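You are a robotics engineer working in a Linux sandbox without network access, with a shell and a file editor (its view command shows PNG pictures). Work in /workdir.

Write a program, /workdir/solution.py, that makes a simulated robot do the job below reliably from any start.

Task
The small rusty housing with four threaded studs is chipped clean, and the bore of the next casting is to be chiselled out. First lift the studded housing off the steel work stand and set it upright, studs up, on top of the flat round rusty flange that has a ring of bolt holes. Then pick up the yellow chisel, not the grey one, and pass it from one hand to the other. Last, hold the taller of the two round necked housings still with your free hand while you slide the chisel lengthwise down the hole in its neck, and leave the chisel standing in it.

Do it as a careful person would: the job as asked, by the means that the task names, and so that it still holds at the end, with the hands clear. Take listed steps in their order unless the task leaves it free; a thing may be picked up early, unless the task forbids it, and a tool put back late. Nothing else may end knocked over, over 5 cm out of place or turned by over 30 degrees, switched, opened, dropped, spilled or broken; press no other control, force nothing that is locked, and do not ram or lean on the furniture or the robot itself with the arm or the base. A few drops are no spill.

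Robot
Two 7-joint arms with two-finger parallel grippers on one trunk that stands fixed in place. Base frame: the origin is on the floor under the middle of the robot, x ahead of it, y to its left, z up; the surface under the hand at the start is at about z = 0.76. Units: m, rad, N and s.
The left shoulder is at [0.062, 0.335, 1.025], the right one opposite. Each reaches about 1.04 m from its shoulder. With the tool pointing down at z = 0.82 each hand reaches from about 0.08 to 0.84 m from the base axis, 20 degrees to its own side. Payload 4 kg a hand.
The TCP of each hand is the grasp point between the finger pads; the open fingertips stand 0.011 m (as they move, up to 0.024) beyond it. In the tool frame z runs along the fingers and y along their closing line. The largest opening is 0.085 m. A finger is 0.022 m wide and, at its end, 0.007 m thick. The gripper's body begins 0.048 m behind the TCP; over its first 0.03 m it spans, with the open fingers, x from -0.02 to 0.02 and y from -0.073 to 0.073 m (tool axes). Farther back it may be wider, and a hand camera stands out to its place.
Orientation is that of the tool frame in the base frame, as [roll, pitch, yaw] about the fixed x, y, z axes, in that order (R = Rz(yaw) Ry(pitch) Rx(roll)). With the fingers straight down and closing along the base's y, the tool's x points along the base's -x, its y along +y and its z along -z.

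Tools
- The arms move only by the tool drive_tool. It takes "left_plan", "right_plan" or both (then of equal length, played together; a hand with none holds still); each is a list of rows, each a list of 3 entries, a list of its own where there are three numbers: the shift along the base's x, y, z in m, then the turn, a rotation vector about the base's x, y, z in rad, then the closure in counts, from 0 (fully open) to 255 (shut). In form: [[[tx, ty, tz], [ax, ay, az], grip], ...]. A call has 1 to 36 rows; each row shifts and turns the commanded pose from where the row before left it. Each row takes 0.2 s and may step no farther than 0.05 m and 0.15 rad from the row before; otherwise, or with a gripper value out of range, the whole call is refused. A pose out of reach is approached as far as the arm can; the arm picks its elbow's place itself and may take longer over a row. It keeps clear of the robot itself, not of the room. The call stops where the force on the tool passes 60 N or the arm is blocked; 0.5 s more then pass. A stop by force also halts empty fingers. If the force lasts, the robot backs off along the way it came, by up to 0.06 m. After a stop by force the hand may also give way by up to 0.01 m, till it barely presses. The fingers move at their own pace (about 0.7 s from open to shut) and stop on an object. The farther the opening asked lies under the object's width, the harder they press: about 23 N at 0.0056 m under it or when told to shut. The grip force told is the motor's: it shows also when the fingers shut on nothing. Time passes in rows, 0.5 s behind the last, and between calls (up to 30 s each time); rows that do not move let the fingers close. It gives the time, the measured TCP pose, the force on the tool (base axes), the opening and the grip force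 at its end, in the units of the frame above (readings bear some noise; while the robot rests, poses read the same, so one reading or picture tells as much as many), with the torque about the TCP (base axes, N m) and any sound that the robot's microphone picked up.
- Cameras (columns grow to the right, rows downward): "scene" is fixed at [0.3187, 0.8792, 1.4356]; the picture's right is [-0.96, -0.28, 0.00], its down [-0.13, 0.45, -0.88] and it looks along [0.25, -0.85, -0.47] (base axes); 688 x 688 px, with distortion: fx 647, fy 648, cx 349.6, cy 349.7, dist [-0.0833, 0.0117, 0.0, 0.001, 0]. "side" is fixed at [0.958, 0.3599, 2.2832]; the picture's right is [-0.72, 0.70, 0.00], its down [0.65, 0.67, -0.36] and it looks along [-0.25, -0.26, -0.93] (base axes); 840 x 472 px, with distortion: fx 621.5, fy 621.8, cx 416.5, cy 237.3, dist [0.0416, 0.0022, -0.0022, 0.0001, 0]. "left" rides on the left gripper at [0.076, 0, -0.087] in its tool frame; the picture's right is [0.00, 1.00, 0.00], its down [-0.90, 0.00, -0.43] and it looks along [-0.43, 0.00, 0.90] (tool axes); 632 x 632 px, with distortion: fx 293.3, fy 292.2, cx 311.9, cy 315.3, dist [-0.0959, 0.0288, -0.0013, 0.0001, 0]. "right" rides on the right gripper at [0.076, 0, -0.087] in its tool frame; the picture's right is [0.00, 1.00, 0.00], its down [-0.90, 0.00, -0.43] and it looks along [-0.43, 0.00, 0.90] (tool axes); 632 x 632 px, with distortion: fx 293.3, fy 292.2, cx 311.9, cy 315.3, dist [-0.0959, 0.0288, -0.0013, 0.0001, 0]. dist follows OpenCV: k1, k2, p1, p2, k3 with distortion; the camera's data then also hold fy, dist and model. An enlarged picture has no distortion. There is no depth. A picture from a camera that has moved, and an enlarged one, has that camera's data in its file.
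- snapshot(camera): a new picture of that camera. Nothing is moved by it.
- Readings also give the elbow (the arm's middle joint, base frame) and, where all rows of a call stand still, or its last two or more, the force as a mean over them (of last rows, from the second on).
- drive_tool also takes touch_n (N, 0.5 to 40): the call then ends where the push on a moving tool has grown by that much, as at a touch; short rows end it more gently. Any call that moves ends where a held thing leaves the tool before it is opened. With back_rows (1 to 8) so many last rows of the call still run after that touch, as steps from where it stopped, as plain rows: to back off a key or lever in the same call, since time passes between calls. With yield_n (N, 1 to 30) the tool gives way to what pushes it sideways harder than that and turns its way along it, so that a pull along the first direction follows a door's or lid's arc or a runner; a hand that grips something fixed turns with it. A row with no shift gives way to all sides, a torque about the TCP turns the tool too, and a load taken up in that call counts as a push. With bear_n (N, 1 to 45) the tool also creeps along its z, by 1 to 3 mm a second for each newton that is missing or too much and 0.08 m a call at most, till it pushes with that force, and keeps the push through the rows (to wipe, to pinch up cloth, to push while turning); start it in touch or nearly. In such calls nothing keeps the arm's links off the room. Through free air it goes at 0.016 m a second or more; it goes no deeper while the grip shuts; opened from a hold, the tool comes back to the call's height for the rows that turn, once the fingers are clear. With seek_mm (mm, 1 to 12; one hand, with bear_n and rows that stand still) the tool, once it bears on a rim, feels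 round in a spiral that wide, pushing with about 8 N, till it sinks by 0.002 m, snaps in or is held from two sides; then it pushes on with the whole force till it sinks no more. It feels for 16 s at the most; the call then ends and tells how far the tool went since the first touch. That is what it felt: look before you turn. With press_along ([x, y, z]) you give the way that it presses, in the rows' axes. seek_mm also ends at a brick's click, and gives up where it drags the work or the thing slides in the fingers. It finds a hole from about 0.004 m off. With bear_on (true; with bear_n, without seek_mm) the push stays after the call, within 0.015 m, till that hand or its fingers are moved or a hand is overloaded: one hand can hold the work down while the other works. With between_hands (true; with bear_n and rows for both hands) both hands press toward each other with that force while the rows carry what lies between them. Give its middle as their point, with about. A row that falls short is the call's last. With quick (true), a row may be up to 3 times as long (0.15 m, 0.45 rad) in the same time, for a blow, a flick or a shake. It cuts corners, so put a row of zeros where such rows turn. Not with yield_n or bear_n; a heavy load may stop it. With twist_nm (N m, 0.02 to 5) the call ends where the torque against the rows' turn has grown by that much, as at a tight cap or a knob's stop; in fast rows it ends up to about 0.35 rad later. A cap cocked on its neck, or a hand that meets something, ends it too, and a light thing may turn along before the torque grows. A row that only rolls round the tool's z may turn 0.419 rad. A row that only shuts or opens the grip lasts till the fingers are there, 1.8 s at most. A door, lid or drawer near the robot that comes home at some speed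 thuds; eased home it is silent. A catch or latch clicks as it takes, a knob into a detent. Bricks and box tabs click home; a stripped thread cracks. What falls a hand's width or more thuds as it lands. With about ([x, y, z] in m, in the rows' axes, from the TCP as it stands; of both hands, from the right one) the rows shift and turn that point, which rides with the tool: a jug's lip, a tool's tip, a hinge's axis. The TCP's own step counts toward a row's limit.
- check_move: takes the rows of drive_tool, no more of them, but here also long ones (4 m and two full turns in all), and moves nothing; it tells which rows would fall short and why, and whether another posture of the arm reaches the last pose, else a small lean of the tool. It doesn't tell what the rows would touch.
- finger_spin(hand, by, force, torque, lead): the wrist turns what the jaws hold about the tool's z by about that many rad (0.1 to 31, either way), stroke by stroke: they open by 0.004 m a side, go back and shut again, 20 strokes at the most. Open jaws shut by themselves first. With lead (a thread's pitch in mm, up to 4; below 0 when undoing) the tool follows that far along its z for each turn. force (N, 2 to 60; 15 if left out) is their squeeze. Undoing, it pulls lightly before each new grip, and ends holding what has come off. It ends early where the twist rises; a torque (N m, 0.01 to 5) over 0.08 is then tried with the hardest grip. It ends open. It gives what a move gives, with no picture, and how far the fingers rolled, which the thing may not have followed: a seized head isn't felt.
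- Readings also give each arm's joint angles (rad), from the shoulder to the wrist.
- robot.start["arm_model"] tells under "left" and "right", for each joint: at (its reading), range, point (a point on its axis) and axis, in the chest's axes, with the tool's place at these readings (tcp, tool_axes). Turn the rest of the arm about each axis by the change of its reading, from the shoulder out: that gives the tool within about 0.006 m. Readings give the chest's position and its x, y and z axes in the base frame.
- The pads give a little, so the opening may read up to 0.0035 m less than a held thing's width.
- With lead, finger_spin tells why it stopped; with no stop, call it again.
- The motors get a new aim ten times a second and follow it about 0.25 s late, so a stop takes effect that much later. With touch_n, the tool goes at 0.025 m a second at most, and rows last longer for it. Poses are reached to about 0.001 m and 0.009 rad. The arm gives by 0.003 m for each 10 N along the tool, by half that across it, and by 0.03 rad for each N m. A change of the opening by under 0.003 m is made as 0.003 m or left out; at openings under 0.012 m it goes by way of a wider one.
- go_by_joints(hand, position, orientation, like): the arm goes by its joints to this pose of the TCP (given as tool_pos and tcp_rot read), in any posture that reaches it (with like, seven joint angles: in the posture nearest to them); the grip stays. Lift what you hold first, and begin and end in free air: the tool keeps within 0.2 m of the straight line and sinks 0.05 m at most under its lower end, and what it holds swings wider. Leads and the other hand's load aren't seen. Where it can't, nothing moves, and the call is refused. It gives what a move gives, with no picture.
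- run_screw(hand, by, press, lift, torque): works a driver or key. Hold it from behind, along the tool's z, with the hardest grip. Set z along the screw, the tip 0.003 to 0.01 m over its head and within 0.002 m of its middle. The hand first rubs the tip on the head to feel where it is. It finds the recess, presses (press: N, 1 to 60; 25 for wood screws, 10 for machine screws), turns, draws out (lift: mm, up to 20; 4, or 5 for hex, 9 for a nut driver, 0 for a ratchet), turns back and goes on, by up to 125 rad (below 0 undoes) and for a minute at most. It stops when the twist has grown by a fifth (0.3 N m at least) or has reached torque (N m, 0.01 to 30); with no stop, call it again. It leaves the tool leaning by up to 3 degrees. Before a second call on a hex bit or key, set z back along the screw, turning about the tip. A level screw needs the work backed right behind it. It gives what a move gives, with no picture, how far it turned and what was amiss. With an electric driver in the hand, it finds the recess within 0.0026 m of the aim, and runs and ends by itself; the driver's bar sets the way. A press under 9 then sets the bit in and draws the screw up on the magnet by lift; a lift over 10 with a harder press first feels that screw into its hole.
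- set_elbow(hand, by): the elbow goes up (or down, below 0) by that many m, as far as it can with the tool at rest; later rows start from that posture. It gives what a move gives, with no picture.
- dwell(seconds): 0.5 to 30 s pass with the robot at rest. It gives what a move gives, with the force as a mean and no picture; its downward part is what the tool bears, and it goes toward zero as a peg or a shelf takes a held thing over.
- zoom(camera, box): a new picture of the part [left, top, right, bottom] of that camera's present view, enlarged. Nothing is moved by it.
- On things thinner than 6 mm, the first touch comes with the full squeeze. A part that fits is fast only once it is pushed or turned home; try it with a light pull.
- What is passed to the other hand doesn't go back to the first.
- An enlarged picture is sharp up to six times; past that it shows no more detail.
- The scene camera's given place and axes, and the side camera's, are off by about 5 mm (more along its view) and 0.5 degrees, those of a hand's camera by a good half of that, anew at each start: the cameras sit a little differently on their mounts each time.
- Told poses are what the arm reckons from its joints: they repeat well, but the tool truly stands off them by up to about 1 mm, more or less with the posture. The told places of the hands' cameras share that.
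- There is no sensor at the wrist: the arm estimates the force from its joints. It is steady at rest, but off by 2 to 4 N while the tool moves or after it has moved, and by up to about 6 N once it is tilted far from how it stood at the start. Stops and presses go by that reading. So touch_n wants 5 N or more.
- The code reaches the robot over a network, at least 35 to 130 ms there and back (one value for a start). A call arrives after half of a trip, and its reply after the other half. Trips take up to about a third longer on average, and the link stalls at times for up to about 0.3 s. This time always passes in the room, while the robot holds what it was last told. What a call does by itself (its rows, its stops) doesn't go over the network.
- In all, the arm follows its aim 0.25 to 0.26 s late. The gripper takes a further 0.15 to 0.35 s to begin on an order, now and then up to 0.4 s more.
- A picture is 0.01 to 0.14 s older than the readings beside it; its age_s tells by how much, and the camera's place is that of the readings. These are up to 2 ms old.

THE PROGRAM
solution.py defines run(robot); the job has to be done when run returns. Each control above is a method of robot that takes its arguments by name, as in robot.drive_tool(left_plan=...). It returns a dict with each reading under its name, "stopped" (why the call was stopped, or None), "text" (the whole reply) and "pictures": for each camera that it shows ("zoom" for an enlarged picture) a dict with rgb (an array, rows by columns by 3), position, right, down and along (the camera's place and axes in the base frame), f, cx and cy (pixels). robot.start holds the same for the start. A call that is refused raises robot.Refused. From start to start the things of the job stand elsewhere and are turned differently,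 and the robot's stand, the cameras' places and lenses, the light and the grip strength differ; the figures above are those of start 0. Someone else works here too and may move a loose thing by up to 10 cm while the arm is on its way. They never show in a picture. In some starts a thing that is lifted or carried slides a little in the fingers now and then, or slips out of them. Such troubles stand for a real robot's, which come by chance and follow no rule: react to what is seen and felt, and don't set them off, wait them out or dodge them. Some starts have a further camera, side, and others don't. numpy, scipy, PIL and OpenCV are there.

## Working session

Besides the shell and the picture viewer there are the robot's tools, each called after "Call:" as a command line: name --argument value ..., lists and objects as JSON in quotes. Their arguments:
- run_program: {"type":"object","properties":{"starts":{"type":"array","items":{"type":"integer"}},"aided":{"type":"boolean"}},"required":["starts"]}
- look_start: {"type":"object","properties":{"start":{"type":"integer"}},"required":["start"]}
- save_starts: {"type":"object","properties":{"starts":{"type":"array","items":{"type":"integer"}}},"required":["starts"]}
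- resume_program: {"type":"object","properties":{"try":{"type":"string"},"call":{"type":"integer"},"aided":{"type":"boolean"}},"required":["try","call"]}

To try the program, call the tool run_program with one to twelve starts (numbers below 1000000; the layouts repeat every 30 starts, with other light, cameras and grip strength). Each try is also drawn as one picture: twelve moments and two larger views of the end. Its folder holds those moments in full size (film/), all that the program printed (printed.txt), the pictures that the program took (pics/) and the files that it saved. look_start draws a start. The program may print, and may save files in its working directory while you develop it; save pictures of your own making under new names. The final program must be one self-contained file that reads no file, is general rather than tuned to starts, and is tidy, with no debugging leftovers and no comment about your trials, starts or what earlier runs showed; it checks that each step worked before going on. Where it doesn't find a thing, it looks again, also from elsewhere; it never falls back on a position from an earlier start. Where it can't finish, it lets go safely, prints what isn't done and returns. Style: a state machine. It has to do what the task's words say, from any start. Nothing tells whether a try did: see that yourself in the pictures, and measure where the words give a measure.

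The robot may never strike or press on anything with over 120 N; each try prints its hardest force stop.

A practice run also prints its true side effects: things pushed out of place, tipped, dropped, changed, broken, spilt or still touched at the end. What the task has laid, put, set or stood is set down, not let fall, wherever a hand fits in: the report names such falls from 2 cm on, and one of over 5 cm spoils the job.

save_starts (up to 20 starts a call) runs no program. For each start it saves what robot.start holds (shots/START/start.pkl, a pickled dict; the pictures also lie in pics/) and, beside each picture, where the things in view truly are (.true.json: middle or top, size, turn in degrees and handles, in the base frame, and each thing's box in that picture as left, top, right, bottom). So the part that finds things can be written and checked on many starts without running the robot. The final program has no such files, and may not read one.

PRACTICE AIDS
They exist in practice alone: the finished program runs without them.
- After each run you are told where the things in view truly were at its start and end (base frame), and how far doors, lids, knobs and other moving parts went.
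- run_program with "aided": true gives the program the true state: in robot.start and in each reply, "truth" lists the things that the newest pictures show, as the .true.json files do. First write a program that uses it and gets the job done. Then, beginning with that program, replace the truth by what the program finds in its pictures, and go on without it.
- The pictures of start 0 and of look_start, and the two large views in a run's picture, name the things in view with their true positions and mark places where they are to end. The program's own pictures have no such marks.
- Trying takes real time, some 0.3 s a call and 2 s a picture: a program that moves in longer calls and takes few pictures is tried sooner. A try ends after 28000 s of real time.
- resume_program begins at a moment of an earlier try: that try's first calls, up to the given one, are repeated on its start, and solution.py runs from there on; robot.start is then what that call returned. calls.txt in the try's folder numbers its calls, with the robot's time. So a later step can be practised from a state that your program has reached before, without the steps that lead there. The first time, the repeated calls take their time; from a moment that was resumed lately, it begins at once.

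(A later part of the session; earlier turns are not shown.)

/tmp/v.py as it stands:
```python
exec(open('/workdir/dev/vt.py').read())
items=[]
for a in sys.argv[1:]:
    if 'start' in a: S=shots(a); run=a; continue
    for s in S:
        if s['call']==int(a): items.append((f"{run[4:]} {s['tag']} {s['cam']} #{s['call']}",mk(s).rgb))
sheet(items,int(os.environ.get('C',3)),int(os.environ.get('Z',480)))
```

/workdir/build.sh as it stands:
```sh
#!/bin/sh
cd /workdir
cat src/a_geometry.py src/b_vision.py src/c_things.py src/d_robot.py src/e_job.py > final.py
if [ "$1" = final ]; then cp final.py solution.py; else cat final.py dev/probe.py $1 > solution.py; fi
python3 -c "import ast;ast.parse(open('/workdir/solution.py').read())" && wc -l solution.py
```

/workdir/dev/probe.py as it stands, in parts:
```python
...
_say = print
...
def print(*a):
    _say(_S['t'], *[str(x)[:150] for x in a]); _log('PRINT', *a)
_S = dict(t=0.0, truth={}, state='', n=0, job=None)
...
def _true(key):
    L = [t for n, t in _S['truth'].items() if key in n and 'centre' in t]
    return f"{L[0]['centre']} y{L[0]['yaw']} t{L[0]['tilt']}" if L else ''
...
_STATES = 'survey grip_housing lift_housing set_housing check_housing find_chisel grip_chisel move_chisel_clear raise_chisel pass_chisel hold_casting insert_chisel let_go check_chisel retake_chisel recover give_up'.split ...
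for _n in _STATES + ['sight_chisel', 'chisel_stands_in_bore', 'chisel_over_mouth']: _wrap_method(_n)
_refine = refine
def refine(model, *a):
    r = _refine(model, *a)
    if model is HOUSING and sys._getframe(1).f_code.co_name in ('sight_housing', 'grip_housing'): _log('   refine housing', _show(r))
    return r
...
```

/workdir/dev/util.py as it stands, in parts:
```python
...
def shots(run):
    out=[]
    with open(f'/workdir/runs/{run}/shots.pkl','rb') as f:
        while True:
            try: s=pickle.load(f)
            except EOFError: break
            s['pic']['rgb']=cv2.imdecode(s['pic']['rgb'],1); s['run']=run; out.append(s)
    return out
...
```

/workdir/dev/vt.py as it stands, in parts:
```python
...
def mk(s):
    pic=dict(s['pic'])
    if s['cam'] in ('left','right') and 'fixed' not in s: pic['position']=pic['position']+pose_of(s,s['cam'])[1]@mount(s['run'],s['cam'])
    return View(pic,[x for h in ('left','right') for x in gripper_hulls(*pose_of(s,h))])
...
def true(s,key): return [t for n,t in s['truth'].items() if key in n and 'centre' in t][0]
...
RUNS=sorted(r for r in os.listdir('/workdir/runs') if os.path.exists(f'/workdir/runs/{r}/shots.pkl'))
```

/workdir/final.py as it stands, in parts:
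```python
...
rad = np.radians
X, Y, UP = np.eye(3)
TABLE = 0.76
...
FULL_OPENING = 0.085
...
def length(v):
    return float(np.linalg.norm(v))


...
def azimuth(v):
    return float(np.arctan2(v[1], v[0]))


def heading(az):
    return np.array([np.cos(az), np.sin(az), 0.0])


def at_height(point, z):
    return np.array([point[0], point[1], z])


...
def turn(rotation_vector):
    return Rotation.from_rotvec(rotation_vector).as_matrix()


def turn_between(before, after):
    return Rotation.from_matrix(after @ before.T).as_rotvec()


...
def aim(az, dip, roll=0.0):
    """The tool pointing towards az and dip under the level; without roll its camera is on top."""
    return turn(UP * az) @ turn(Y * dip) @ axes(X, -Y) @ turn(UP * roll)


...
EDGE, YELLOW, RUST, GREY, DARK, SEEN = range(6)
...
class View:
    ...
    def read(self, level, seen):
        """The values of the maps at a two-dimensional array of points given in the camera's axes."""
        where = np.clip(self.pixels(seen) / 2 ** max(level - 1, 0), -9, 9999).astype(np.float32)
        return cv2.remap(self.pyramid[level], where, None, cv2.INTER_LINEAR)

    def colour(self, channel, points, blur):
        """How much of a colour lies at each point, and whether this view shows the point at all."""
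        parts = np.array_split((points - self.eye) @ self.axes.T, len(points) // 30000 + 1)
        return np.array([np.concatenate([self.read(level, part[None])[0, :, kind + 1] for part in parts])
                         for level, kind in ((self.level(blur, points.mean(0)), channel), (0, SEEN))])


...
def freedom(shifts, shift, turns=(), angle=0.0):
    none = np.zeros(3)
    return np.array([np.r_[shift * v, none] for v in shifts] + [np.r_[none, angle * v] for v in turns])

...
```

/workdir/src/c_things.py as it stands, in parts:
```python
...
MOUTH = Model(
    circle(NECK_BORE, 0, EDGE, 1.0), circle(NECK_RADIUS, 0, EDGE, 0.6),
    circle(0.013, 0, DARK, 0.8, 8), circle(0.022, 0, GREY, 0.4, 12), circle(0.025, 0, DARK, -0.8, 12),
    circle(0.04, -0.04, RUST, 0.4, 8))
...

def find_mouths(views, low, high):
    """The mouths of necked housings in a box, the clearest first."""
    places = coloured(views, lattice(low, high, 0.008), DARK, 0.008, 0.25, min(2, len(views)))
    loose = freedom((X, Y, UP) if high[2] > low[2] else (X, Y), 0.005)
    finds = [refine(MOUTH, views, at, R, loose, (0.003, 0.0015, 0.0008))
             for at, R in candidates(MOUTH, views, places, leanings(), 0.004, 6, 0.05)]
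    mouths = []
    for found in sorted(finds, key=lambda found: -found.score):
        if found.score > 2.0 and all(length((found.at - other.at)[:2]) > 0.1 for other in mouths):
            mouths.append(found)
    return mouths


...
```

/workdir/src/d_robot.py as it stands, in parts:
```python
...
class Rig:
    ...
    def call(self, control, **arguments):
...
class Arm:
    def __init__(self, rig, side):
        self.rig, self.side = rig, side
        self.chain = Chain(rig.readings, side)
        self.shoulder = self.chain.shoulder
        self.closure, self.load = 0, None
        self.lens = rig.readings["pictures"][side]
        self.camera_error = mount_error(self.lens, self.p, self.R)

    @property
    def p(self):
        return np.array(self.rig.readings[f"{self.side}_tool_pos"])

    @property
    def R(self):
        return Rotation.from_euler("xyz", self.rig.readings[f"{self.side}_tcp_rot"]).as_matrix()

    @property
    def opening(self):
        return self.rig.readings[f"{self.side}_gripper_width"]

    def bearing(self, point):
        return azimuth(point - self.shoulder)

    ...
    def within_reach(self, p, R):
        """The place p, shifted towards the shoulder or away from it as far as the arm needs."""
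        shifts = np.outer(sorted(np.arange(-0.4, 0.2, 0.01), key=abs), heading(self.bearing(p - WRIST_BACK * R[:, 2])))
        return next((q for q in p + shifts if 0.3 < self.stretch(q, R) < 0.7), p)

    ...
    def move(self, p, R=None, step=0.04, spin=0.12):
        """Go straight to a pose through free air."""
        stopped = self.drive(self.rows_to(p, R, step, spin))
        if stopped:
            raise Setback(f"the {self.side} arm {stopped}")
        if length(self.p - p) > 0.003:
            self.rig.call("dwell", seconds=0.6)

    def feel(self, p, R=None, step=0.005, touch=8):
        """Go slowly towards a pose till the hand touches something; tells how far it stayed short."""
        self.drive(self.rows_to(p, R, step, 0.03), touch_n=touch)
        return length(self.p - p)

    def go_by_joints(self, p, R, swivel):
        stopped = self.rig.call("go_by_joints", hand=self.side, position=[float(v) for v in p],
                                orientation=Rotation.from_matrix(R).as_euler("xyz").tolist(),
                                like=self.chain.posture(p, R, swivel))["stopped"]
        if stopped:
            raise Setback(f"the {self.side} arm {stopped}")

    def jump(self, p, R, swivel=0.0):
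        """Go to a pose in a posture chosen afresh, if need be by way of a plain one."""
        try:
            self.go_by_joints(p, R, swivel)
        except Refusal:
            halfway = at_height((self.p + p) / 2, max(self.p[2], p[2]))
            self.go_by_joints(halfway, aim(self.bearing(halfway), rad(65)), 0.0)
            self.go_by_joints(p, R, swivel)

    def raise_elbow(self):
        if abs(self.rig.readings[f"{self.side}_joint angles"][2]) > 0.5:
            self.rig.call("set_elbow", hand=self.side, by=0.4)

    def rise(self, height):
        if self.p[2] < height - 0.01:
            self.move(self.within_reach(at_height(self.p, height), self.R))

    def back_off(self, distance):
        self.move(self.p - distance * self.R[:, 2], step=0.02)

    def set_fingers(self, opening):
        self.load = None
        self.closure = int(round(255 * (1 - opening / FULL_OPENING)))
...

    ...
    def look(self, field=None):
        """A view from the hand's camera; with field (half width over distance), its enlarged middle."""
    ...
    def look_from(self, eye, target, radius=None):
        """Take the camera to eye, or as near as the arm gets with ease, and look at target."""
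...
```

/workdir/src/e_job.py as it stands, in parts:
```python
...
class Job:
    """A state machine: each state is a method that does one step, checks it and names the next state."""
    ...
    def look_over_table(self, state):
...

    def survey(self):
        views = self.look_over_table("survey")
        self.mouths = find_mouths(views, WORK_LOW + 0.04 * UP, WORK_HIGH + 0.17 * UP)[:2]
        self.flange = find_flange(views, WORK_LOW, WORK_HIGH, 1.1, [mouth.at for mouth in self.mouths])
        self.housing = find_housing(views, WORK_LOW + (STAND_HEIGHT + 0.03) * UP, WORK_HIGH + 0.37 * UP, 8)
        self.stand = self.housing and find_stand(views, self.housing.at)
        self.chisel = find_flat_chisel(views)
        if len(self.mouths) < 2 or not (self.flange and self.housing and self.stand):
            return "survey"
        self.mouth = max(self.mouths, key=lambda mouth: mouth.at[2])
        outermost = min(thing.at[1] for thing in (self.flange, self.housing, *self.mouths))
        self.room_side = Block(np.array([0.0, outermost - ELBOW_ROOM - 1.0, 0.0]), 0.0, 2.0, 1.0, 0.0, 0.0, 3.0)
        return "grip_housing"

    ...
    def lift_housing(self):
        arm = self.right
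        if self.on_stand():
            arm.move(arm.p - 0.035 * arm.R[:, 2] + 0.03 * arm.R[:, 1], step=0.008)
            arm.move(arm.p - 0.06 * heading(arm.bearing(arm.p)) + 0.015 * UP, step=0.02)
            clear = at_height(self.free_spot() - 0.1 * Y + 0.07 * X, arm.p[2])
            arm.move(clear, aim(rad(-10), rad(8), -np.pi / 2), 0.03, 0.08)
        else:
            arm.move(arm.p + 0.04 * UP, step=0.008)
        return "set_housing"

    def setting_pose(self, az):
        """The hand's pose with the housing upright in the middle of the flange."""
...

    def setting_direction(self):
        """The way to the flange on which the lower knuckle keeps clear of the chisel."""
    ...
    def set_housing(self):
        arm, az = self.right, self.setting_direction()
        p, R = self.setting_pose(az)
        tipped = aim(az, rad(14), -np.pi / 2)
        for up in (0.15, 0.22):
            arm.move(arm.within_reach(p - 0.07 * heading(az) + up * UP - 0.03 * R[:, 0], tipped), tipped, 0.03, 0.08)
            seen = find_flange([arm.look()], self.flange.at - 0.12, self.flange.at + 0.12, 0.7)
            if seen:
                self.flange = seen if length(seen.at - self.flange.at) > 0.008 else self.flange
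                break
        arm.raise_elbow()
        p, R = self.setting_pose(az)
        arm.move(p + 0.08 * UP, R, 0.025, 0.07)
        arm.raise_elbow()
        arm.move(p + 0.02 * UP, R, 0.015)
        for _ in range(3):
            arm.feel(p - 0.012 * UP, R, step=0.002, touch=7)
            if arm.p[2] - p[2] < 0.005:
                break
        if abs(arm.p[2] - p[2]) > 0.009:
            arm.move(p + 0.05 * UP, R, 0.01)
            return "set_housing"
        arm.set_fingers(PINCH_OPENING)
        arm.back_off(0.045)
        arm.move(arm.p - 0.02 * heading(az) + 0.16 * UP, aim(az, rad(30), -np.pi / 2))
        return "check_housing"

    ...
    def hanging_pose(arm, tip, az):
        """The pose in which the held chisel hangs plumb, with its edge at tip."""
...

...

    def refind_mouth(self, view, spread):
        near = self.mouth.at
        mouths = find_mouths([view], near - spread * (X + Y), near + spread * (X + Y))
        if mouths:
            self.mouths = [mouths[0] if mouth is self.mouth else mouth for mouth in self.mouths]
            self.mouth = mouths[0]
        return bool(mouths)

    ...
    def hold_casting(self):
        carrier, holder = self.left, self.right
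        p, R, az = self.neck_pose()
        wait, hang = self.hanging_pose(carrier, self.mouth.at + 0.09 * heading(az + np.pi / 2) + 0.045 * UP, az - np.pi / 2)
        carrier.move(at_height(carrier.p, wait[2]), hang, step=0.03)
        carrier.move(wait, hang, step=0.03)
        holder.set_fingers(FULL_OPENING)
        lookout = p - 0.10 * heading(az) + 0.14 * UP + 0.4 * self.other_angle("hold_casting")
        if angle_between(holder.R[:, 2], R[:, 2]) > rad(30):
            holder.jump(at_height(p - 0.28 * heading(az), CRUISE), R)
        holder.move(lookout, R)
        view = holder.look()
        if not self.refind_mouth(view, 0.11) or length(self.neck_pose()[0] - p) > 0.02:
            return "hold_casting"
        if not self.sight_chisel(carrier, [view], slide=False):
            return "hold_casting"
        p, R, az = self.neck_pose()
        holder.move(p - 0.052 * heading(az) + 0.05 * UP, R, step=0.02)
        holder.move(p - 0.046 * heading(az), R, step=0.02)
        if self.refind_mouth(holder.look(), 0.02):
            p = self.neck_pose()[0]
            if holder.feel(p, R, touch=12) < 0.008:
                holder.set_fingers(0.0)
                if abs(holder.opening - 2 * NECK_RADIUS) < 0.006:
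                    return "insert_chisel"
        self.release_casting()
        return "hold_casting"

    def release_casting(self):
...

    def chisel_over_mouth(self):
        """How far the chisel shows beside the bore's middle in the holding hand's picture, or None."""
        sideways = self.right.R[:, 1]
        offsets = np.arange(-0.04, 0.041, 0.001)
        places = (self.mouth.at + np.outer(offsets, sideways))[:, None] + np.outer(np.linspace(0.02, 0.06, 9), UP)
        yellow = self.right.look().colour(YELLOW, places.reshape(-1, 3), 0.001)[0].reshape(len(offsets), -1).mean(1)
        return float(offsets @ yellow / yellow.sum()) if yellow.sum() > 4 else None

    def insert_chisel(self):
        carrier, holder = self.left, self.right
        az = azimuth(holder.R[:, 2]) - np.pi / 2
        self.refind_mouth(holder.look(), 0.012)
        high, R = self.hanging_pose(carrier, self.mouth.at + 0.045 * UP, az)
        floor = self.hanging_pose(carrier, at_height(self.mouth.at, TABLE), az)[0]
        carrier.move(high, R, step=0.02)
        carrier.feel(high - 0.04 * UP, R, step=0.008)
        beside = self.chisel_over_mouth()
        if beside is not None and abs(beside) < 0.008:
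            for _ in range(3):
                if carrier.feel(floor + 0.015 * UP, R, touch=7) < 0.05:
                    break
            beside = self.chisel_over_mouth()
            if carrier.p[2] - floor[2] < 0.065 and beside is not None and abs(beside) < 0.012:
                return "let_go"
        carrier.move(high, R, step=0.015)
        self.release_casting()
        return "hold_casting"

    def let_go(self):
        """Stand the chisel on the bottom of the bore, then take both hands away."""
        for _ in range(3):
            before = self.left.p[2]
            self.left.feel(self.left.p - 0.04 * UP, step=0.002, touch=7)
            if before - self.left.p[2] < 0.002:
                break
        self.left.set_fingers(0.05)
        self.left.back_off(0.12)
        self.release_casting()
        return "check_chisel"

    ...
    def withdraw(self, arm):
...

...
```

```bash
cd /workdir && Q=1 ./lg 013_start22 '== hold_casting' 26; echo ....; Q=1 ./lg 013_start22 '== give_up' 20
```

```text
== hold_casting
#65 155.3 drive[3] left [0.553,0.063,1.083] F[0.9,-5.7,-4.0] w0.0212 q[0.0,0.2,-0.3,2.1,1.4,-0.4,-1.0]  
#66 158.4 drive[13] left [0.685,0.43,1.081] F[0.4,-6.2,-4.4] w0.0212 q[-0.5,0.6,0.1,1.4,2.0,-1.2,-1.3]  
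#67 159.6 drive[1] right [0.508,0.018,0.949] F[-1.7,5.5,-1.9] w0.0853 q[0.2,1.1,-0.4,2.4,0.4,-1.7,0.4]  
#68 161.9 drive[9] right [0.674,0.292,0.993] F[-4.9,4.0,-1.9] w0.0853 q[0.6,1.0,-0.4,1.3,-0.2,-0.5,0.5]  
   find_mouths -> [0.748 0.365 0.874] z[0. 0. 1.] s2.63 | true [0.744,0.364,0.819] y-65.0 t0 
   sight_chisel -> True held [(([0.686,0.428,1.016]),([-0.02, 0.02,-1.  ]),'in tool',([-0.055, 0.   , 0.034]),([-0.88, 0.  , 0.48]))] | true [0.684,0.431,1.015] y-127.0 t90
#70 164.0 drive[6] right [0.709,0.325,0.903] F[-3.4,3.8,-0.9] w0.0853 q[0.6,1.2,-0.4,1.1,-0.1,-0.5,0.5]  
#71 165.3 drive[3] right [0.713,0.329,0.853] F[-4.1,4.1,-0.3] w0.0853 q[0.6,1.3,-0.4,1.1,-0.0,-0.5,0.5]  
   find_mouths ->  | true [0.744,0.364,0.819] y-65.0 t0 
#73 166.2 drive[1] right [0.713,0.329,0.853] F[-4.0,3.7,-0.3] w0.0853 q[0.6,1.3,-0.4,1.1,-0.1,-0.5,0.5]  
#74 167.3 drive[3] right [0.678,0.293,0.853] F[-3.3,4.8,-0.6] w0.0853 q[0.6,1.3,-0.5,1.3,-0.0,-0.7,0.5]  
#75 169.6 drive[5] right [0.632,0.248,0.983] F[-3.5,4.7,-2.3] w0.0853 q[0.5,0.9,-0.5,1.6,-0.2,-0.7,0.5]  
== hold_casting
#76 170.4 drive[1] left [0.684,0.429,1.082] F[-0.5,-5.9,-5.5] w0.0212 q[-0.6,0.6,0.1,1.4,1.9,-1.2,-1.2]  
#77 171.1 drive[1] left [0.682,0.431,1.082] F[-0.2,-5.7,-4.5] w0.0212 q[-0.6,0.6,0.1,1.4,1.9,-1.2,-1.2]  
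#78 172.6 drive[1] right [0.632,0.247,0.984] F[-3.5,4.5,-1.1] w0.0853 q[0.5,0.9,-0.5,1.6,-0.2,-0.7,0.5]  
#79 173.7 drive[2] right [0.647,0.308,1.004] F[-3.0,2.8,-1.6] w0.0853 q[0.6,0.9,-0.4,1.4,-0.3,-0.5,0.6]  
   find_mouths -> [0.749 0.364 0.874] z[0. 0. 1.] s2.66 | true [0.744,0.364,0.819] y-65.0 t0 
   sight_chisel -> True held [(([0.684,0.429,1.017]),([ 0., 0.,-1.]),'in tool',([-0.055, 0.   , 0.034]),([-0.88, 0.  , 0.48]))] | true [0.682,0.432,1.015] y-40.0 t90
#81 176.0 drive[7] right [0.71,0.323,0.904] F[-3.0,3.9,0.1] w0.0853 q[0.6,1.2,-0.4,1.1,-0.1,-0.5,0.5]  
#82 177.2 drive[3] right [0.714,0.329,0.854] F[-2.7,4.0,-0.9] w0.0853 q[0.6,1.3,-0.4,1.1,-0.1,-0.5,0.5]  
   find_mouths ->  | true [0.744,0.364,0.819] y-65.0 t0 
#84 178.1 drive[1] right [0.714,0.329,0.853] F[-3.4,3.8,-0.8] w0.0853 q[0.6,1.3,-0.4,1.1,-0.1,-0.5,0.5]  
#85 179.2 drive[3] right [0.678,0.293,0.854] F[-2.6,5.0,-1.4] w0.0853 q[0.6,1.3,-0.5,1.3,-0.1,-0.7,0.5]  
#86 180.7 drive[5] right [0.632,0.247,0.982] F[-2.8,4.2,-1.3] w0.0853 q[0.5,0.9,-0.5,1.6,-0.2,-0.7,0.5]  
....
== give_up
#197 287.0 drive[1] right [0.633,0.248,0.983] F[-2.4,3.6,-1.3] w0.0853 q[0.4,1.0,-0.7,1.6,-0.2,-0.7,0.7]  
#198 288.6 drive[5] right [0.565,0.178,1.008] F[-3.7,5.6,-0.7] w0.0853 q[0.3,0.8,-0.7,1.9,-0.2,-0.9,0.6]  
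#199 290.0 drive[3] right [0.565,0.179,1.1] F[-3.5,3.8,-2.1] w0.0853 q[0.3,0.6,-0.7,1.9,-0.4,-0.6,0.7]  
#200 295.7 go_by right [0.438,-0.368,1.168] F[0.0,1.7,-1.5] w0.0853 q[-0.3,-0.2,0.0,1.8,-0.3,1.1,0.4]  
#201 296.5 drive[1] left [0.683,0.429,1.1] F[-1.9,-5.1,-4.4] w0.0212 q[-0.6,0.6,0.1,1.4,2.0,-1.2,-1.3]  
#202 299.8 drive[10] left [0.551,0.06,1.1] F[-0.9,-5.7,-3.9] w0.0212 q[0.0,0.2,-0.3,2.1,1.4,-0.4,-1.1]  
PRINT go_by_joints was refused: it found no way there; nothing moved
PRINT Not done: stand the chisel in the tall housing's bore.
```

```bash
cd /workdir && cat > /tmp/h.py <<'E'
exec(open('/workdir/dev/vt.py').read())
for run in [r for r in RUNS if r[:3] in('012','013')]:
    S=shots(run); H=[s for s in S if s['tag']=='hold_casting'][:2]; I=[s for s in S if s['tag']=='insert_chisel'][:1]
    if len(H)<2: continue
    T=np.array(true(H[0],'tall bearing')['centre']); T[2]=0.878
    V=[mk(s) for s in H]
    one=[refine(MOUTH,[v],T+[.003,.002,0],np.eye(3),freedom((X,Y),0.005),(0.003,0.0015,0.0008)) for v in V]
    two=refine(MOUTH,V,T+[.003,.002,-.004],np.eye(3),freedom((X,Y,UP),0.005),(0.003,0.0015,0.0008))
    out=f"{run} one {[((1000*(f.at-T)[:2]).round(0).tolist(),round(f.score,2)) for f in one]} two {(1000*(two.at-T)).round(1)} {two.score:.2f}"
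    if I:
        T2=np.array(true(I[0],'tall bearing')['centre']); T2[2]=.878
        f=refine(MOUTH,[mk(I[0])],two.at,np.eye(3),freedom((X,Y),0.004),(0.003,0.0015,0.0008)); out+=f" held {(1000*(f.at-T2)).round(1)} {f.score:.2f}"
    print(out)
E
python3 /tmp/h.py; python3 /tmp/v.py 013_start22 72 013_start15 118 120
```

```text
012_start0 one [([-2.0, 0.0], 2.7), ([-1.0, -0.0], 2.47)] two [-1.8 -0.1  0.3] 2.58 held [-1.3 -0.4  0.3] 2.30
012_start10 one [([3.0, 1.0], 2.72), ([3.0, 1.0], 2.44)] two [ 1.8 -0.1  1.5] 2.61 held [ 1.5 -0.2  1.5] 2.20
012_start13 one [([0.0, -0.0], 2.68), ([0.0, -1.0], 2.51)] two [ 0.2 -0.6  0.1] 2.59 held [ 0.2 -0.7  0.1] 2.30
012_start18 one [([-1.0, 3.0], 2.64), ([-1.0, 2.0], 2.42)] two [-1.3  2.   0.3] 2.52 held [-0.3  0.5  0.3] 2.29
013_start15 one [([-1.0, 2.0], 2.73), ([-1.0, 1.0], 2.48)] two [-1.4  1.   0.6] 2.59 held [-1.4 -0.7  0.6] 2.34
013_start19 one [([-0.0, 1.0], 2.63), ([0.0, 2.0], 2.38)] two [-0.9  0.5  1.3] 2.52 held [-0.9 -0.6  1.3] 2.21
013_start21 one [([0.0, -1.0], 2.68), ([-0.0, -1.0], 2.38)] two [-0.9 -1.2  0.8] 2.53 held [-0.5 -2.2  0.8] 2.20
013_start22 one [([2.0, -1.0], 2.68), ([2.0, -1.0], 2.3)] two [ 1.  -2.2  1.7] 2.53
013_start23 one [([-3.0, 1.0], 2.71), ([-3.0, 0.0], 2.48)] two [-2.6  1.1 -0.8] 2.58 held [-2.2 -0.1 -0.8] 2.22
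```

View /workdir/view/a.png

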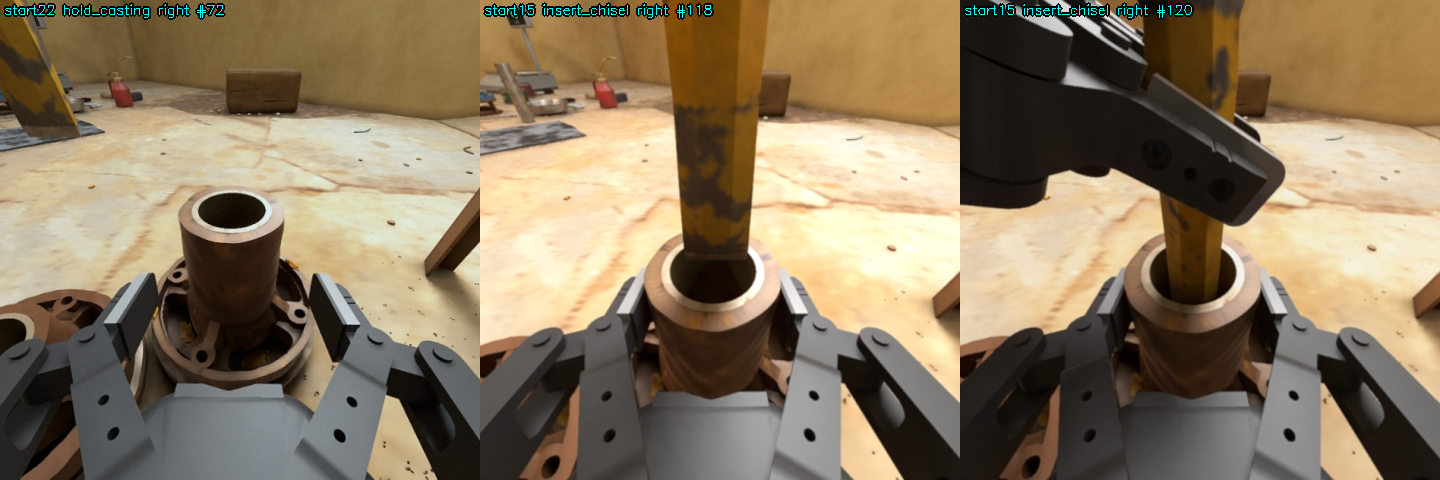

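```bash
cd /workdir && python3 - <<'E'
def rep(old,new):
    global s
    assert s.count(old)==1,(old,s.count(old)); s=s.replace(old,new)
s=open('src/c_things.py').read()
rep('def find_mouths(views, low, high):','def find_mouths(views, low, high, least):')
rep('found.score > 2.0 and','found.score > least and')
open('src/c_things.py','w').write(s)

s=open('src/d_robot.py').read()
old=s[s.index("    def jump(self"):s.index("    def rise(self")]
rep(old,'''    def jump(self, p, R, swivel=0.0):
        """Go to a pose in a posture chosen afresh; if need be by way of a plain one, or straight."""
        try:
            return self.go_by_joints(p, R, swivel)
        except Refusal:
            halfway = at_height((self.p + p) / 2, max(self.p[2], p[2]))
        try:
            self.go_by_joints(halfway, aim(self.bearing(halfway), rad(65)), 0.0)
            self.go_by_joints(p, R, swivel)
        except Refusal:
            self.move(p, R)
            if length(self.p - p) > 0.02 or length(turn_between(self.R, R)) > 0.1:
                raise

    def raise_elbow(self):
        if abs(self.swivel) > 0.5:
            self.rig.call("set_elbow", hand=self.side, by=0.4)
        if abs(self.swivel) > 1.1:
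            self.jump(self.p, self.R)

''')
rep('''    def bearing(self, point):''','''    @property
    def swivel(self):
        return self.rig.readings[f"{self.side}_joint angles"][2]

    def bearing(self, point):''')
open('src/d_robot.py','w').write(s)

s=open('src/e_job.py').read()
rep('WORK_HIGH + 0.17 * UP)[:2]','WORK_HIGH + 0.17 * UP, 2.0)[:2]')
old=s[s.index("            arm.move(arm.p - 0.06 * heading(arm.bearing(arm.p))"):s.index("        else:\n            arm.move(arm.p + 0.04 * UP, step=0.008)")]
rep(old,'''            az = arm.bearing(arm.p)
            level = aim(az, 0.0, -np.pi / 2)
            arm.move(arm.p - 0.06 * heading(az) + 0.015 * UP, level, 0.02, 0.09)
            arm.move(arm.within_reach(arm.p - 0.12 * heading(az), level), step=0.03)
            arm.raise_elbow()
''')
rep('''        arm.move(p + 0.08 * UP, R, 0.025, 0.07)
        arm.raise_elbow()
        arm.move(p + 0.02 * UP, R, 0.015)
''','''        arm.move(p + 0.05 * UP, R, 0.025, 0.07)
        arm.move(p + 0.02 * UP, R, 0.01)
''')
rep('''    def refind_mouth(self, view, spread):
        near = self.mouth.at
        mouths = find_mouths([view], near - spread * (X + Y), near + spread * (X + Y))
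''','''    def refind_mouth(self, views, spread):
        """Measure the bore's place afresh; two views give its height as well."""
        reach = spread * (X + Y) + 0.004 * UP * (len(views) > 1)
        mouths = find_mouths(views, self.mouth.at - reach, self.mouth.at + reach, 1.7)
''')
rep('self.refind_mouth(view, 0.11)','self.refind_mouth([view], 0.11)')
rep('self.refind_mouth(holder.look(), 0.02)','self.refind_mouth([view, holder.look()], 0.016)')
rep('self.refind_mouth(holder.look(), 0.012)','self.refind_mouth([holder.look()], 0.012)')
old=s[s.index("    def chisel_over_mouth"):s.index("    def let_go")]
rep(old,'''    def chisel_beside_mouth(self):
        """Whether the holding hand's picture shows the chisel off to one side of the bore."""
        offsets = np.arange(-0.04, 0.041, 0.001)
        places = (self.mouth.at + np.outer(offsets, self.right.R[:, 1]))[:, None] + np.outer(np.linspace(0, 0.05, 11), UP)
        yellow = self.right.look().colour(YELLOW, places.reshape(-1, 3), 0.001)[0].reshape(len(offsets), -1)
        yellow = np.sort(yellow)[:, -3:].mean(1)
        return yellow.sum() > 8 and abs(offsets @ yellow / yellow.sum()) > 0.009

    def insert_chisel(self):
        carrier, holder = self.left, self.right
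        az = azimuth(holder.R[:, 2]) - np.pi / 2
        self.refind_mouth([holder.look()], 0.012)
        high, R = self.hanging_pose(carrier, self.mouth.at + 0.045 * UP, az)
        floor = self.hanging_pose(carrier, at_height(self.mouth.at, TABLE), az)[0]
        carrier.move(high, R, step=0.02)
        carrier.feel(high - 0.04 * UP, R, step=0.008)
        if not self.chisel_beside_mouth():
            for _ in range(3):
                if carrier.feel(floor + 0.015 * UP, R, touch=7) < 0.05:
                    break
            if carrier.p[2] - floor[2] < 0.065 and not self.chisel_beside_mouth():
                return "let_go"
        carrier.move(high, R, step=0.015)
        self.release_casting()
        return "hold_casting"

''')
open('src/e_job.py','w').write(s)
s=open('dev/probe.py').read()
rep("'chisel_over_mouth'","'chisel_beside_mouth'")
open('dev/probe.py','w').write(s)
E
cat > dev/hdrop.py <<'E'
# practice only: let the housing go part way along the carry, then take the survey's pictures
def _set(self):
    arm = self.right
    seed = int(abs(self.chisel.at[0] * 1e4 + self.chisel.at[1] * 1e3)); rng = np.random.default_rng(seed)
    az = self.setting_direction(); p, R = self.setting_pose(az); tipped = aim(az, rad(14), -np.pi / 2)
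    goal = arm.within_reach(p - 0.07 * heading(az) + 0.15 * UP - 0.03 * R[:, 0], tipped)
    f = rng.uniform(0, 1)
    arm.move(arm.p + f * (goal - arm.p), turn(f * turn_between(arm.R, tipped)) @ arm.R, 0.03, 0.08)
    _say('drop at', round(f, 2), arm.p, 'q', np.round(self.rig.readings['right_joint angles'], 1))
    arm.set_fingers(0.03); self.rig.call('dwell', seconds=3.0)
    _S['state'] = 'dropped'
    self.withdraw(arm); arm.set_fingers(FULL_OPENING)
    self.look_over_table('survey')
    _say('housing', _true('studded'))
    t = [t for n, t in _S['truth'].items() if 'studded' in n and 'centre' in t][0]; c = np.array(t['centre'])
    _S['state'] = 'close'
    az = arm.bearing(c)
    for side in (35, -35): arm.look_from(c - 0.14 * heading(az + rad(side)) + 0.3 * UP, c, 0.11)
    return 'done'
Job.set_housing = _set
E
./build.sh dev/hdrop.py
```

```text
1387 solution.py
```

Call:
run_program --starts '[17,18,24,25,26,27,28,29]' --aided true

```text
start 17: the program ran to its end; ended at 128 s after 51 calls; force stops 0; side effects: suction housing was dropped, not set down; picture: runs/014_start17/film.png
truly, at the start (base frame, m): studded suction housing middle [0.872, 0.003, 1.022], turned -87.0 degrees; adapter flange middle [0.693, -0.461, 0.775], turned -82.0 degrees; yellow cold chisel middle [0.505, -0.431, 0.771], turned 66.0 degrees; tall bearing housing middle [0.744, 0.313, 0.819], turned -65.0 degrees; tall housing bush top [0.744, 0.313, 0.76], turned -90.0 degrees
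truly, at the end (base frame, m): studded suction housing middle [0.52, -0.104, 0.797], turned 19.0 degrees; adapter flange middle [0.693, -0.461, 0.775], turned -82.0 degrees; yellow cold chisel middle [0.505, -0.431, 0.771], turned 66.0 degrees; tall bearing housing middle [0.744, 0.313, 0.819], turned -65.0 degrees; tall housing bush top [0.744, 0.313, 0.76], turned -90.0 degrees; rust flake middle [0.637, -0.045, 0.761], turned -48.0 degrees; rust flake middle [0.672, -0.088, 0.761], turned 111.0 degrees; rust flake middle [0.713, -0.129, 0.761], turned -115.0 degrees; brass slug middle [0.653, -0.351, 0.761], turned -90.0 degrees; brass slug middle [0.691, -0.312, 0.761], turned -90.0 degrees; short bearing housing middle [0.605, 0.361, 0.794], turned -43.0 degrees; brass slug middle [0.74, -0.257, 0.761], turned -90.0 degrees
truly, parts that move: lattice gate turns from 32 (shut) to -35 (open) degrees: 0 at the start, 0 to 0 on the way, 0 at the end; slatted gate leaf turns from 0 (shut) to 170 (open) degrees: 0 at the start, 0 to 0 on the way, 0 at the end
drop at 0.57 [ 0.628 -0.249  1.039] q [ 0.9  0.6  0.5  2.2 -1.  -1.   1.7]
housing [0.52, -0.104, 0.797] y19.0 t0
128.2 The job is done.

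start 18: the program ran to its end; ended at 114 s after 50 calls; force stops 0; side effects: suction housing was dropped, not set down; studded suction housing was let fall 16 cm into its place; picture: runs/014_start18/film.png
truly, at the start (base frame, m): studded suction housing middle [0.923, 0.053, 1.022], turned -87.0 degrees; adapter flange middle [0.743, -0.411, 0.775], turned -82.0 degrees; yellow cold chisel middle [0.596, -0.052, 0.771], turned 141.0 degrees; tall bearing housing middle [0.794, 0.363, 0.819], turned -65.0 degrees; tall housing bush top [0.794, 0.363, 0.76], turned -90.0 degrees
truly, at the end (base frame, m): studded suction housing middle [0.804, -0.119, 0.813], turned -54.0 degrees; adapter flange middle [0.743, -0.411, 0.775], turned -82.0 degrees; yellow cold chisel middle [0.596, -0.052, 0.771], turned 141.0 degrees; tall bearing housing middle [0.794, 0.363, 0.819], turned -65.0 degrees; rust flake middle [0.722, -0.038, 0.761], turned 111.0 degrees; rust flake middle [0.769, -0.105, 0.761], turned -43.0 degrees; rust flake middle [0.771, -0.015, 0.761], turned 44.0 degrees; rust flake middle [0.731, 0.022, 0.761], turned -23.0 degrees; brass slug middle [0.79, -0.207, 0.761], turned -90.0 degrees; rust flake middle [0.764, 0.056, 0.761], turned -90.0 degrees; brass slug middle [0.741, -0.262, 0.761], turned -90.0 degrees; steel work stand middle [0.92, 0.092, 0.892], turned -74.0 degrees; rust flake middle [0.722, 0.089, 0.761], turned 178.0 degrees; grey cold chisel middle [0.847, -0.249, 0.769], turned -59.0 degrees; rust flake middle [0.917, -0.11, 0.762], turned -69.0 degrees; short bearing housing middle [0.655, 0.411, 0.794], turned -43.0 degrees
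truly, parts that move: lattice gate turns from 32 (shut) to -35 (open) degrees: 0 at the start, 0 to 0 on the way, 0 at the end; slatted gate leaf turns from 0 (shut) to 170 (open) degrees: 0 at the start, 0 to 0 on the way, 0 at the end
drop at 0.29 [ 0.688 -0.123  1.074] q [ 1.3  0.9  1.1  2.1 -0.2 -0.8  0.9]
housing [0.804, -0.119, 0.813] y-54.0 t93
114.1 The job is done.

start 24: the program ran to its end; ended at 116 s after 51 calls; force stops 0; side effects: suction housing was dropped, not set down; picture: runs/014_start24/film.png
truly, at the start (base frame, m): studded suction housing middle [0.873, 0.103, 1.022], turned -87.0 degrees; adapter flange middle [0.693, -0.361, 0.775], turned -82.0 degrees; yellow cold chisel middle [0.576, -0.165, 0.771], turned -137.0 degrees; tall bearing housing middle [0.744, 0.413, 0.819], turned -65.0 degrees; tall housing bush top [0.744, 0.413, 0.76], turned -90.0 degrees
truly, at the end (base frame, m): studded suction housing middle [0.569, 0.949, 0.813], turned -111.0 degrees; adapter flange middle [0.693, -0.361, 0.775], turned -82.0 degrees; yellow cold chisel middle [0.576, -0.165, 0.771], turned -137.0 degrees; tall bearing housing middle [0.744, 0.413, 0.819], turned -65.0 degrees; short bearing housing middle [0.607, 0.463, 0.794], turned -43.0 degrees; rust flake middle [0.551, 0.719, 0.762], turned 103.0 degrees; rust flake middle [0.517, 0.861, 0.762], turned 56.0 degrees; stone chip middle [0.466, 0.881, 0.762], turned 150.0 degrees
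truly, parts that move: lattice gate turns from 32 (shut) to -35 (open) degrees: 0 at the start, 0 to 0 on the way, 0 at the end; slatted gate leaf turns from 0 (shut) to 170 (open) degrees: 0 at the start, 0 to 0 on the way, 0 at the end
drop at 0.63 [ 0.627 -0.202  1.031] q [ 0.8  0.6  0.4  2.3 -0.6 -1.1  1.5]
housing [0.569, 0.949, 0.813] y-111.0 t93
116.3 The job is done.

start 25: the program ran to its end; ended at 127 s after 50 calls; force stops 0; side effects: suction housing was dropped, not set down; studded suction housing was let fall 22 cm into its place; picture: runs/014_start25/film.png
truly, at the start (base frame, m): studded suction housing middle [0.873, 0.103, 1.022], turned -87.0 degrees; adapter flange middle [0.693, -0.361, 0.775], turned -82.0 degrees; yellow cold chisel middle [0.427, -0.159, 0.771], turned -67.0 degrees; tall bearing housing middle [0.744, 0.413, 0.819], turned -65.0 degrees; tall housing bush top [0.744, 0.413, 0.76], turned -90.0 degrees
truly, at the end (base frame, m): studded suction housing middle [0.512, 0.058, 0.797], turned -89.0 degrees; adapter flange middle [0.693, -0.361, 0.775], turned -82.0 degrees; yellow cold chisel middle [0.427, -0.159, 0.771], turned -67.0 degrees; tall bearing housing middle [0.744, 0.413, 0.819], turned -65.0 degrees; tall housing bush top [0.744, 0.413, 0.76], turned -90.0 degrees; rust flake middle [0.637, 0.055, 0.761], turned -48.0 degrees; rust flake middle [0.672, 0.012, 0.761], turned 111.0 degrees; rust flake middle [0.681, 0.072, 0.761], turned -23.0 degrees; rust flake middle [0.721, 0.035, 0.761], turned 44.0 degrees; short bearing housing middle [0.605, 0.461, 0.794], turned -43.0 degrees; brass slug middle [0.653, -0.251, 0.761], turned -90.0 degrees; brass slug middle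 [0.691, -0.212, 0.761], turned -90.0 degrees; brass slug middle [0.74, -0.157, 0.761], turned -90.0 degrees
truly, parts that move: lattice gate turns from 32 (shut) to -35 (open) degrees: 0 at the start, 0 to 0 on the way, 0 at the end; slatted gate leaf turns from 0 (shut) to 170 (open) degrees: 0 at the start, 0 to 0 on the way, 0 at the end
drop at 0.32 [ 0.642 -0.09   1.069] q [ 0.8  0.6  0.2  2.2 -0.6 -1.1  1.7]
housing [0.512, 0.058, 0.797] y-89.0 t0
126.4 The job is done.

start 26: the program ran to its end; ended at 124 s after 50 calls; force stops 0; side effects: suction housing was dropped, not set down; studded suction housing was let fall 23 cm into its place; picture: runs/014_start26/film.png
truly, at the start (base frame, m): studded suction housing middle [0.873, 0.103, 1.022], turned -87.0 degrees; adapter flange middle [0.693, -0.361, 0.775], turned -82.0 degrees; yellow cold chisel middle [0.497, -0.126, 0.771], turned -141.0 degrees; tall bearing housing middle [0.744, 0.413, 0.819], turned -65.0 degrees; tall housing bush top [0.744, 0.413, 0.76], turned -90.0 degrees
truly, at the end (base frame, m): studded suction housing middle [0.571, -0.012, 0.807], turned -160.0 degrees; adapter flange middle [0.693, -0.361, 0.775], turned -82.0 degrees; yellow cold chisel middle [0.497, -0.126, 0.771], turned -142.0 degrees; tall bearing housing middle [0.744, 0.413, 0.819], turned -65.0 degrees; tall housing bush top [0.744, 0.413, 0.76], turned -90.0 degrees; rust flake middle [0.637, 0.055, 0.761], turned -48.0 degrees; rust flake middle [0.672, 0.012, 0.761], turned 111.0 degrees; rust flake middle [0.681, 0.072, 0.761], turned -23.0 degrees; rust flake middle [0.713, -0.029, 0.761], turned -115.0 degrees; rust flake middle [0.672, 0.139, 0.761],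 turned 178.0 degrees; rust flake middle [0.721, 0.035, 0.761], turned 44.0 degrees; brass slug middle [0.653, -0.251, 0.761], turned -90.0 degrees; brass slug middle [0.691, -0.212, 0.761], turned -90.0 degrees; rust flake middle [0.761, -0.065, 0.761], turned 19.0 degrees; brass slug middle [0.74, -0.157, 0.761], turned -90.0 degrees; short bearing housing middle [0.605, 0.461, 0.794], turned -43.0 degrees
truly, parts that move: lattice gate turns from 32 (shut) to -35 (open) degrees: 0 at the start, 0 to 0 on the way, 0 at the end; slatted gate leaf turns from 0 (shut) to 170 (open) degrees: 0 at the start, 0 to 0 on the way, 0 at the end
drop at 0.95 [ 0.599 -0.281  0.994] q [ 1.   0.7  0.5  2.  -1.6 -1.   2. ]
housing [0.571, -0.012, 0.807] y-160.0 t12
123.8 The job is done.

start 27: the program ran to its end; ended at 123 s after 53 calls; force stops 0; side effects: suction housing was dropped, not set down; picture: runs/014_start27/film.png
truly, at the start (base frame, m): studded suction housing middle [0.872, 0.103, 1.022], turned -87.0 degrees; adapter flange middle [0.693, -0.361, 0.775], turned -82.0 degrees; yellow cold chisel middle [0.506, -0.208, 0.771], turned 85.0 degrees; tall bearing housing middle [0.744, 0.414, 0.819], turned -65.0 degrees; tall housing bush top [0.744, 0.414, 0.76], turned -90.0 degrees
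truly, at the end (base frame, m): studded suction housing middle [0.335, -0.106, 0.797], turned 57.0 degrees; adapter flange middle [0.693, -0.361, 0.775], turned -82.0 degrees; yellow cold chisel middle [0.508, -0.208, 0.771], turned 87.0 degrees; tall bearing housing middle [0.744, 0.414, 0.819], turned -65.0 degrees; short bearing housing middle [0.605, 0.461, 0.794], turned -43.0 degrees; rust flake middle [0.637, 0.055, 0.761], turned -48.0 degrees; brass slug middle [0.653, -0.251, 0.761], turned -90.0 degrees; rust flake middle [0.672, 0.012, 0.761], turned 111.0 degrees; brass slug middle [0.691, -0.212, 0.761], turned -90.0 degrees
truly, parts that move: lattice gate turns from 32 (shut) to -35 (open) degrees: 0 at the start, 0 to 0 on the way, 0 at the end; slatted gate leaf turns from 0 (shut) to 170 (open) degrees: 0 at the start, 0 to 0 on the way, 0 at the end
drop at 0.43 [ 0.632 -0.122  1.057] q [ 1.5  1.6  1.9  2.2 -2.5  0.8  2.5]
housing [0.335, -0.106, 0.797] y57.0 t0
122.5 The job is done.

start 28: the program ran to its end; ended at 118 s after 50 calls; force stops 0; side effects: suction housing was dropped, not set down; studded suction housing was let fall 22 cm into its place; picture: runs/014_start28/film.png
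truly, at the start (base frame, m): studded suction housing middle [0.873, 0.053, 1.022], turned -87.0 degrees; adapter flange middle [0.693, -0.411, 0.775], turned -82.0 degrees; yellow cold chisel middle [0.448, -0.291, 0.771], turned 91.0 degrees; tall bearing housing middle [0.744, 0.363, 0.819], turned -65.0 degrees; tall housing bush top [0.744, 0.363, 0.76], turned -90.0 degrees
truly, at the end (base frame, m): studded suction housing middle [0.508, -0.024, 0.797], turned -99.0 degrees; adapter flange middle [0.693, -0.411, 0.775], turned -82.0 degrees; yellow cold chisel middle [0.448, -0.291, 0.771], turned 91.0 degrees; tall bearing housing middle [0.744, 0.363, 0.819], turned -65.0 degrees; tall housing bush top [0.744, 0.363, 0.76], turned -90.0 degrees; rust flake middle [0.637, 0.005, 0.761], turned -48.0 degrees; rust flake middle [0.672, -0.038, 0.761], turned 111.0 degrees; rust flake middle [0.681, 0.022, 0.761], turned -23.0 degrees; rust flake middle [0.713, -0.079, 0.761], turned -115.0 degrees; rust flake middle [0.721, -0.015, 0.761], turned 44.0 degrees; short bearing housing middle [0.605, 0.411, 0.794], turned -43.0 degrees; brass slug middle [0.653, -0.301, 0.761], turned -90.0 degrees; brass slug middle [0.691, -0.262, 0.761], turned -90.0 degrees; brass slug middle [0.74, -0.207, 0.761], turned -90.0 degrees
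truly, parts that move: lattice gate turns from 32 (shut) to -35 (open) degrees: 0 at the start, 0 to 0 on the way, 0 at the end; slatted gate leaf turns from 0 (shut) to 170 (open) degrees: 0 at the start, 0 to 0 on the way, 0 at the end
drop at 0.36 [ 0.633 -0.148  1.066] q [ 0.7  0.5  0.2  2.3 -0.6 -1.1  1.6]
housing [0.508, -0.024, 0.797] y-99.0 t0
117.5 The job is done.

start 29: the program ran to its end; ended at 122 s after 48 calls; force stops 0; side effects: suction housing was dropped, not set down; studded suction housing was let fall 23 cm into its place; picture: runs/014_start29/film.png
truly, at the start (base frame, m): studded suction housing middle [0.873, 0.103, 1.022], turned -87.0 degrees; adapter flange middle [0.693, -0.361, 0.775], turned -82.0 degrees; yellow cold chisel middle [0.505, 0.076, 0.771], turned -31.0 degrees; tall bearing housing middle [0.744, 0.413, 0.819], turned -65.0 degrees; tall housing bush top [0.744, 0.413, 0.76], turned -90.0 degrees
truly, at the end (base frame, m): studded suction housing middle [0.711, -0.023, 0.798], turned -163.0 degrees; adapter flange middle [0.693, -0.361, 0.775], turned -82.0 degrees; yellow cold chisel middle [0.505, 0.076, 0.771], turned -31.0 degrees; tall bearing housing middle [0.744, 0.413, 0.819], turned -65.0 degrees; tall housing bush top [0.744, 0.413, 0.76], turned -90.0 degrees; rust flake middle [0.637, 0.055, 0.761], turned -48.0 degrees; rust flake middle [0.671, 0.014, 0.761], turned 111.0 degrees; rust flake middle [0.713, -0.029, 0.761], turned -115.0 degrees; rust flake middle [0.681, 0.072, 0.761], turned -23.0 degrees; rust flake middle [0.721, 0.035, 0.761], turned 44.0 degrees; rust flake middle [0.714, 0.106, 0.761], turned -90.0 degrees; rust flake middle [0.672, 0.139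, 0.761], turned 178.0 degrees; brass slug middle [0.74, -0.157, 0.761], turned -90.0 degrees; steel work stand middle [0.871, 0.142, 0.892], turned -74.0 degrees; grey cold chisel middle [0.795, -0.199, 0.769], turned -62.0 degrees; rust flake middle [0.867, -0.06, 0.762], turned -69.0 degrees
truly, parts that move: lattice gate turns from 32 (shut) to -35 (open) degrees: 0 at the start, 0 to 0 on the way, 0 at the end; slatted gate leaf turns from 0 (shut) to 170 (open) degrees: 0 at the start, 0 to 0 on the way, 0 at the end
drop at 0.07 [ 0.658 -0.016  1.097] q [ 0.6  0.6  0.   2.1 -0.1 -1.1  1.6]
housing [0.709, -0.022, 0.798] y-163.0 t2
121.9 The job is done.
```

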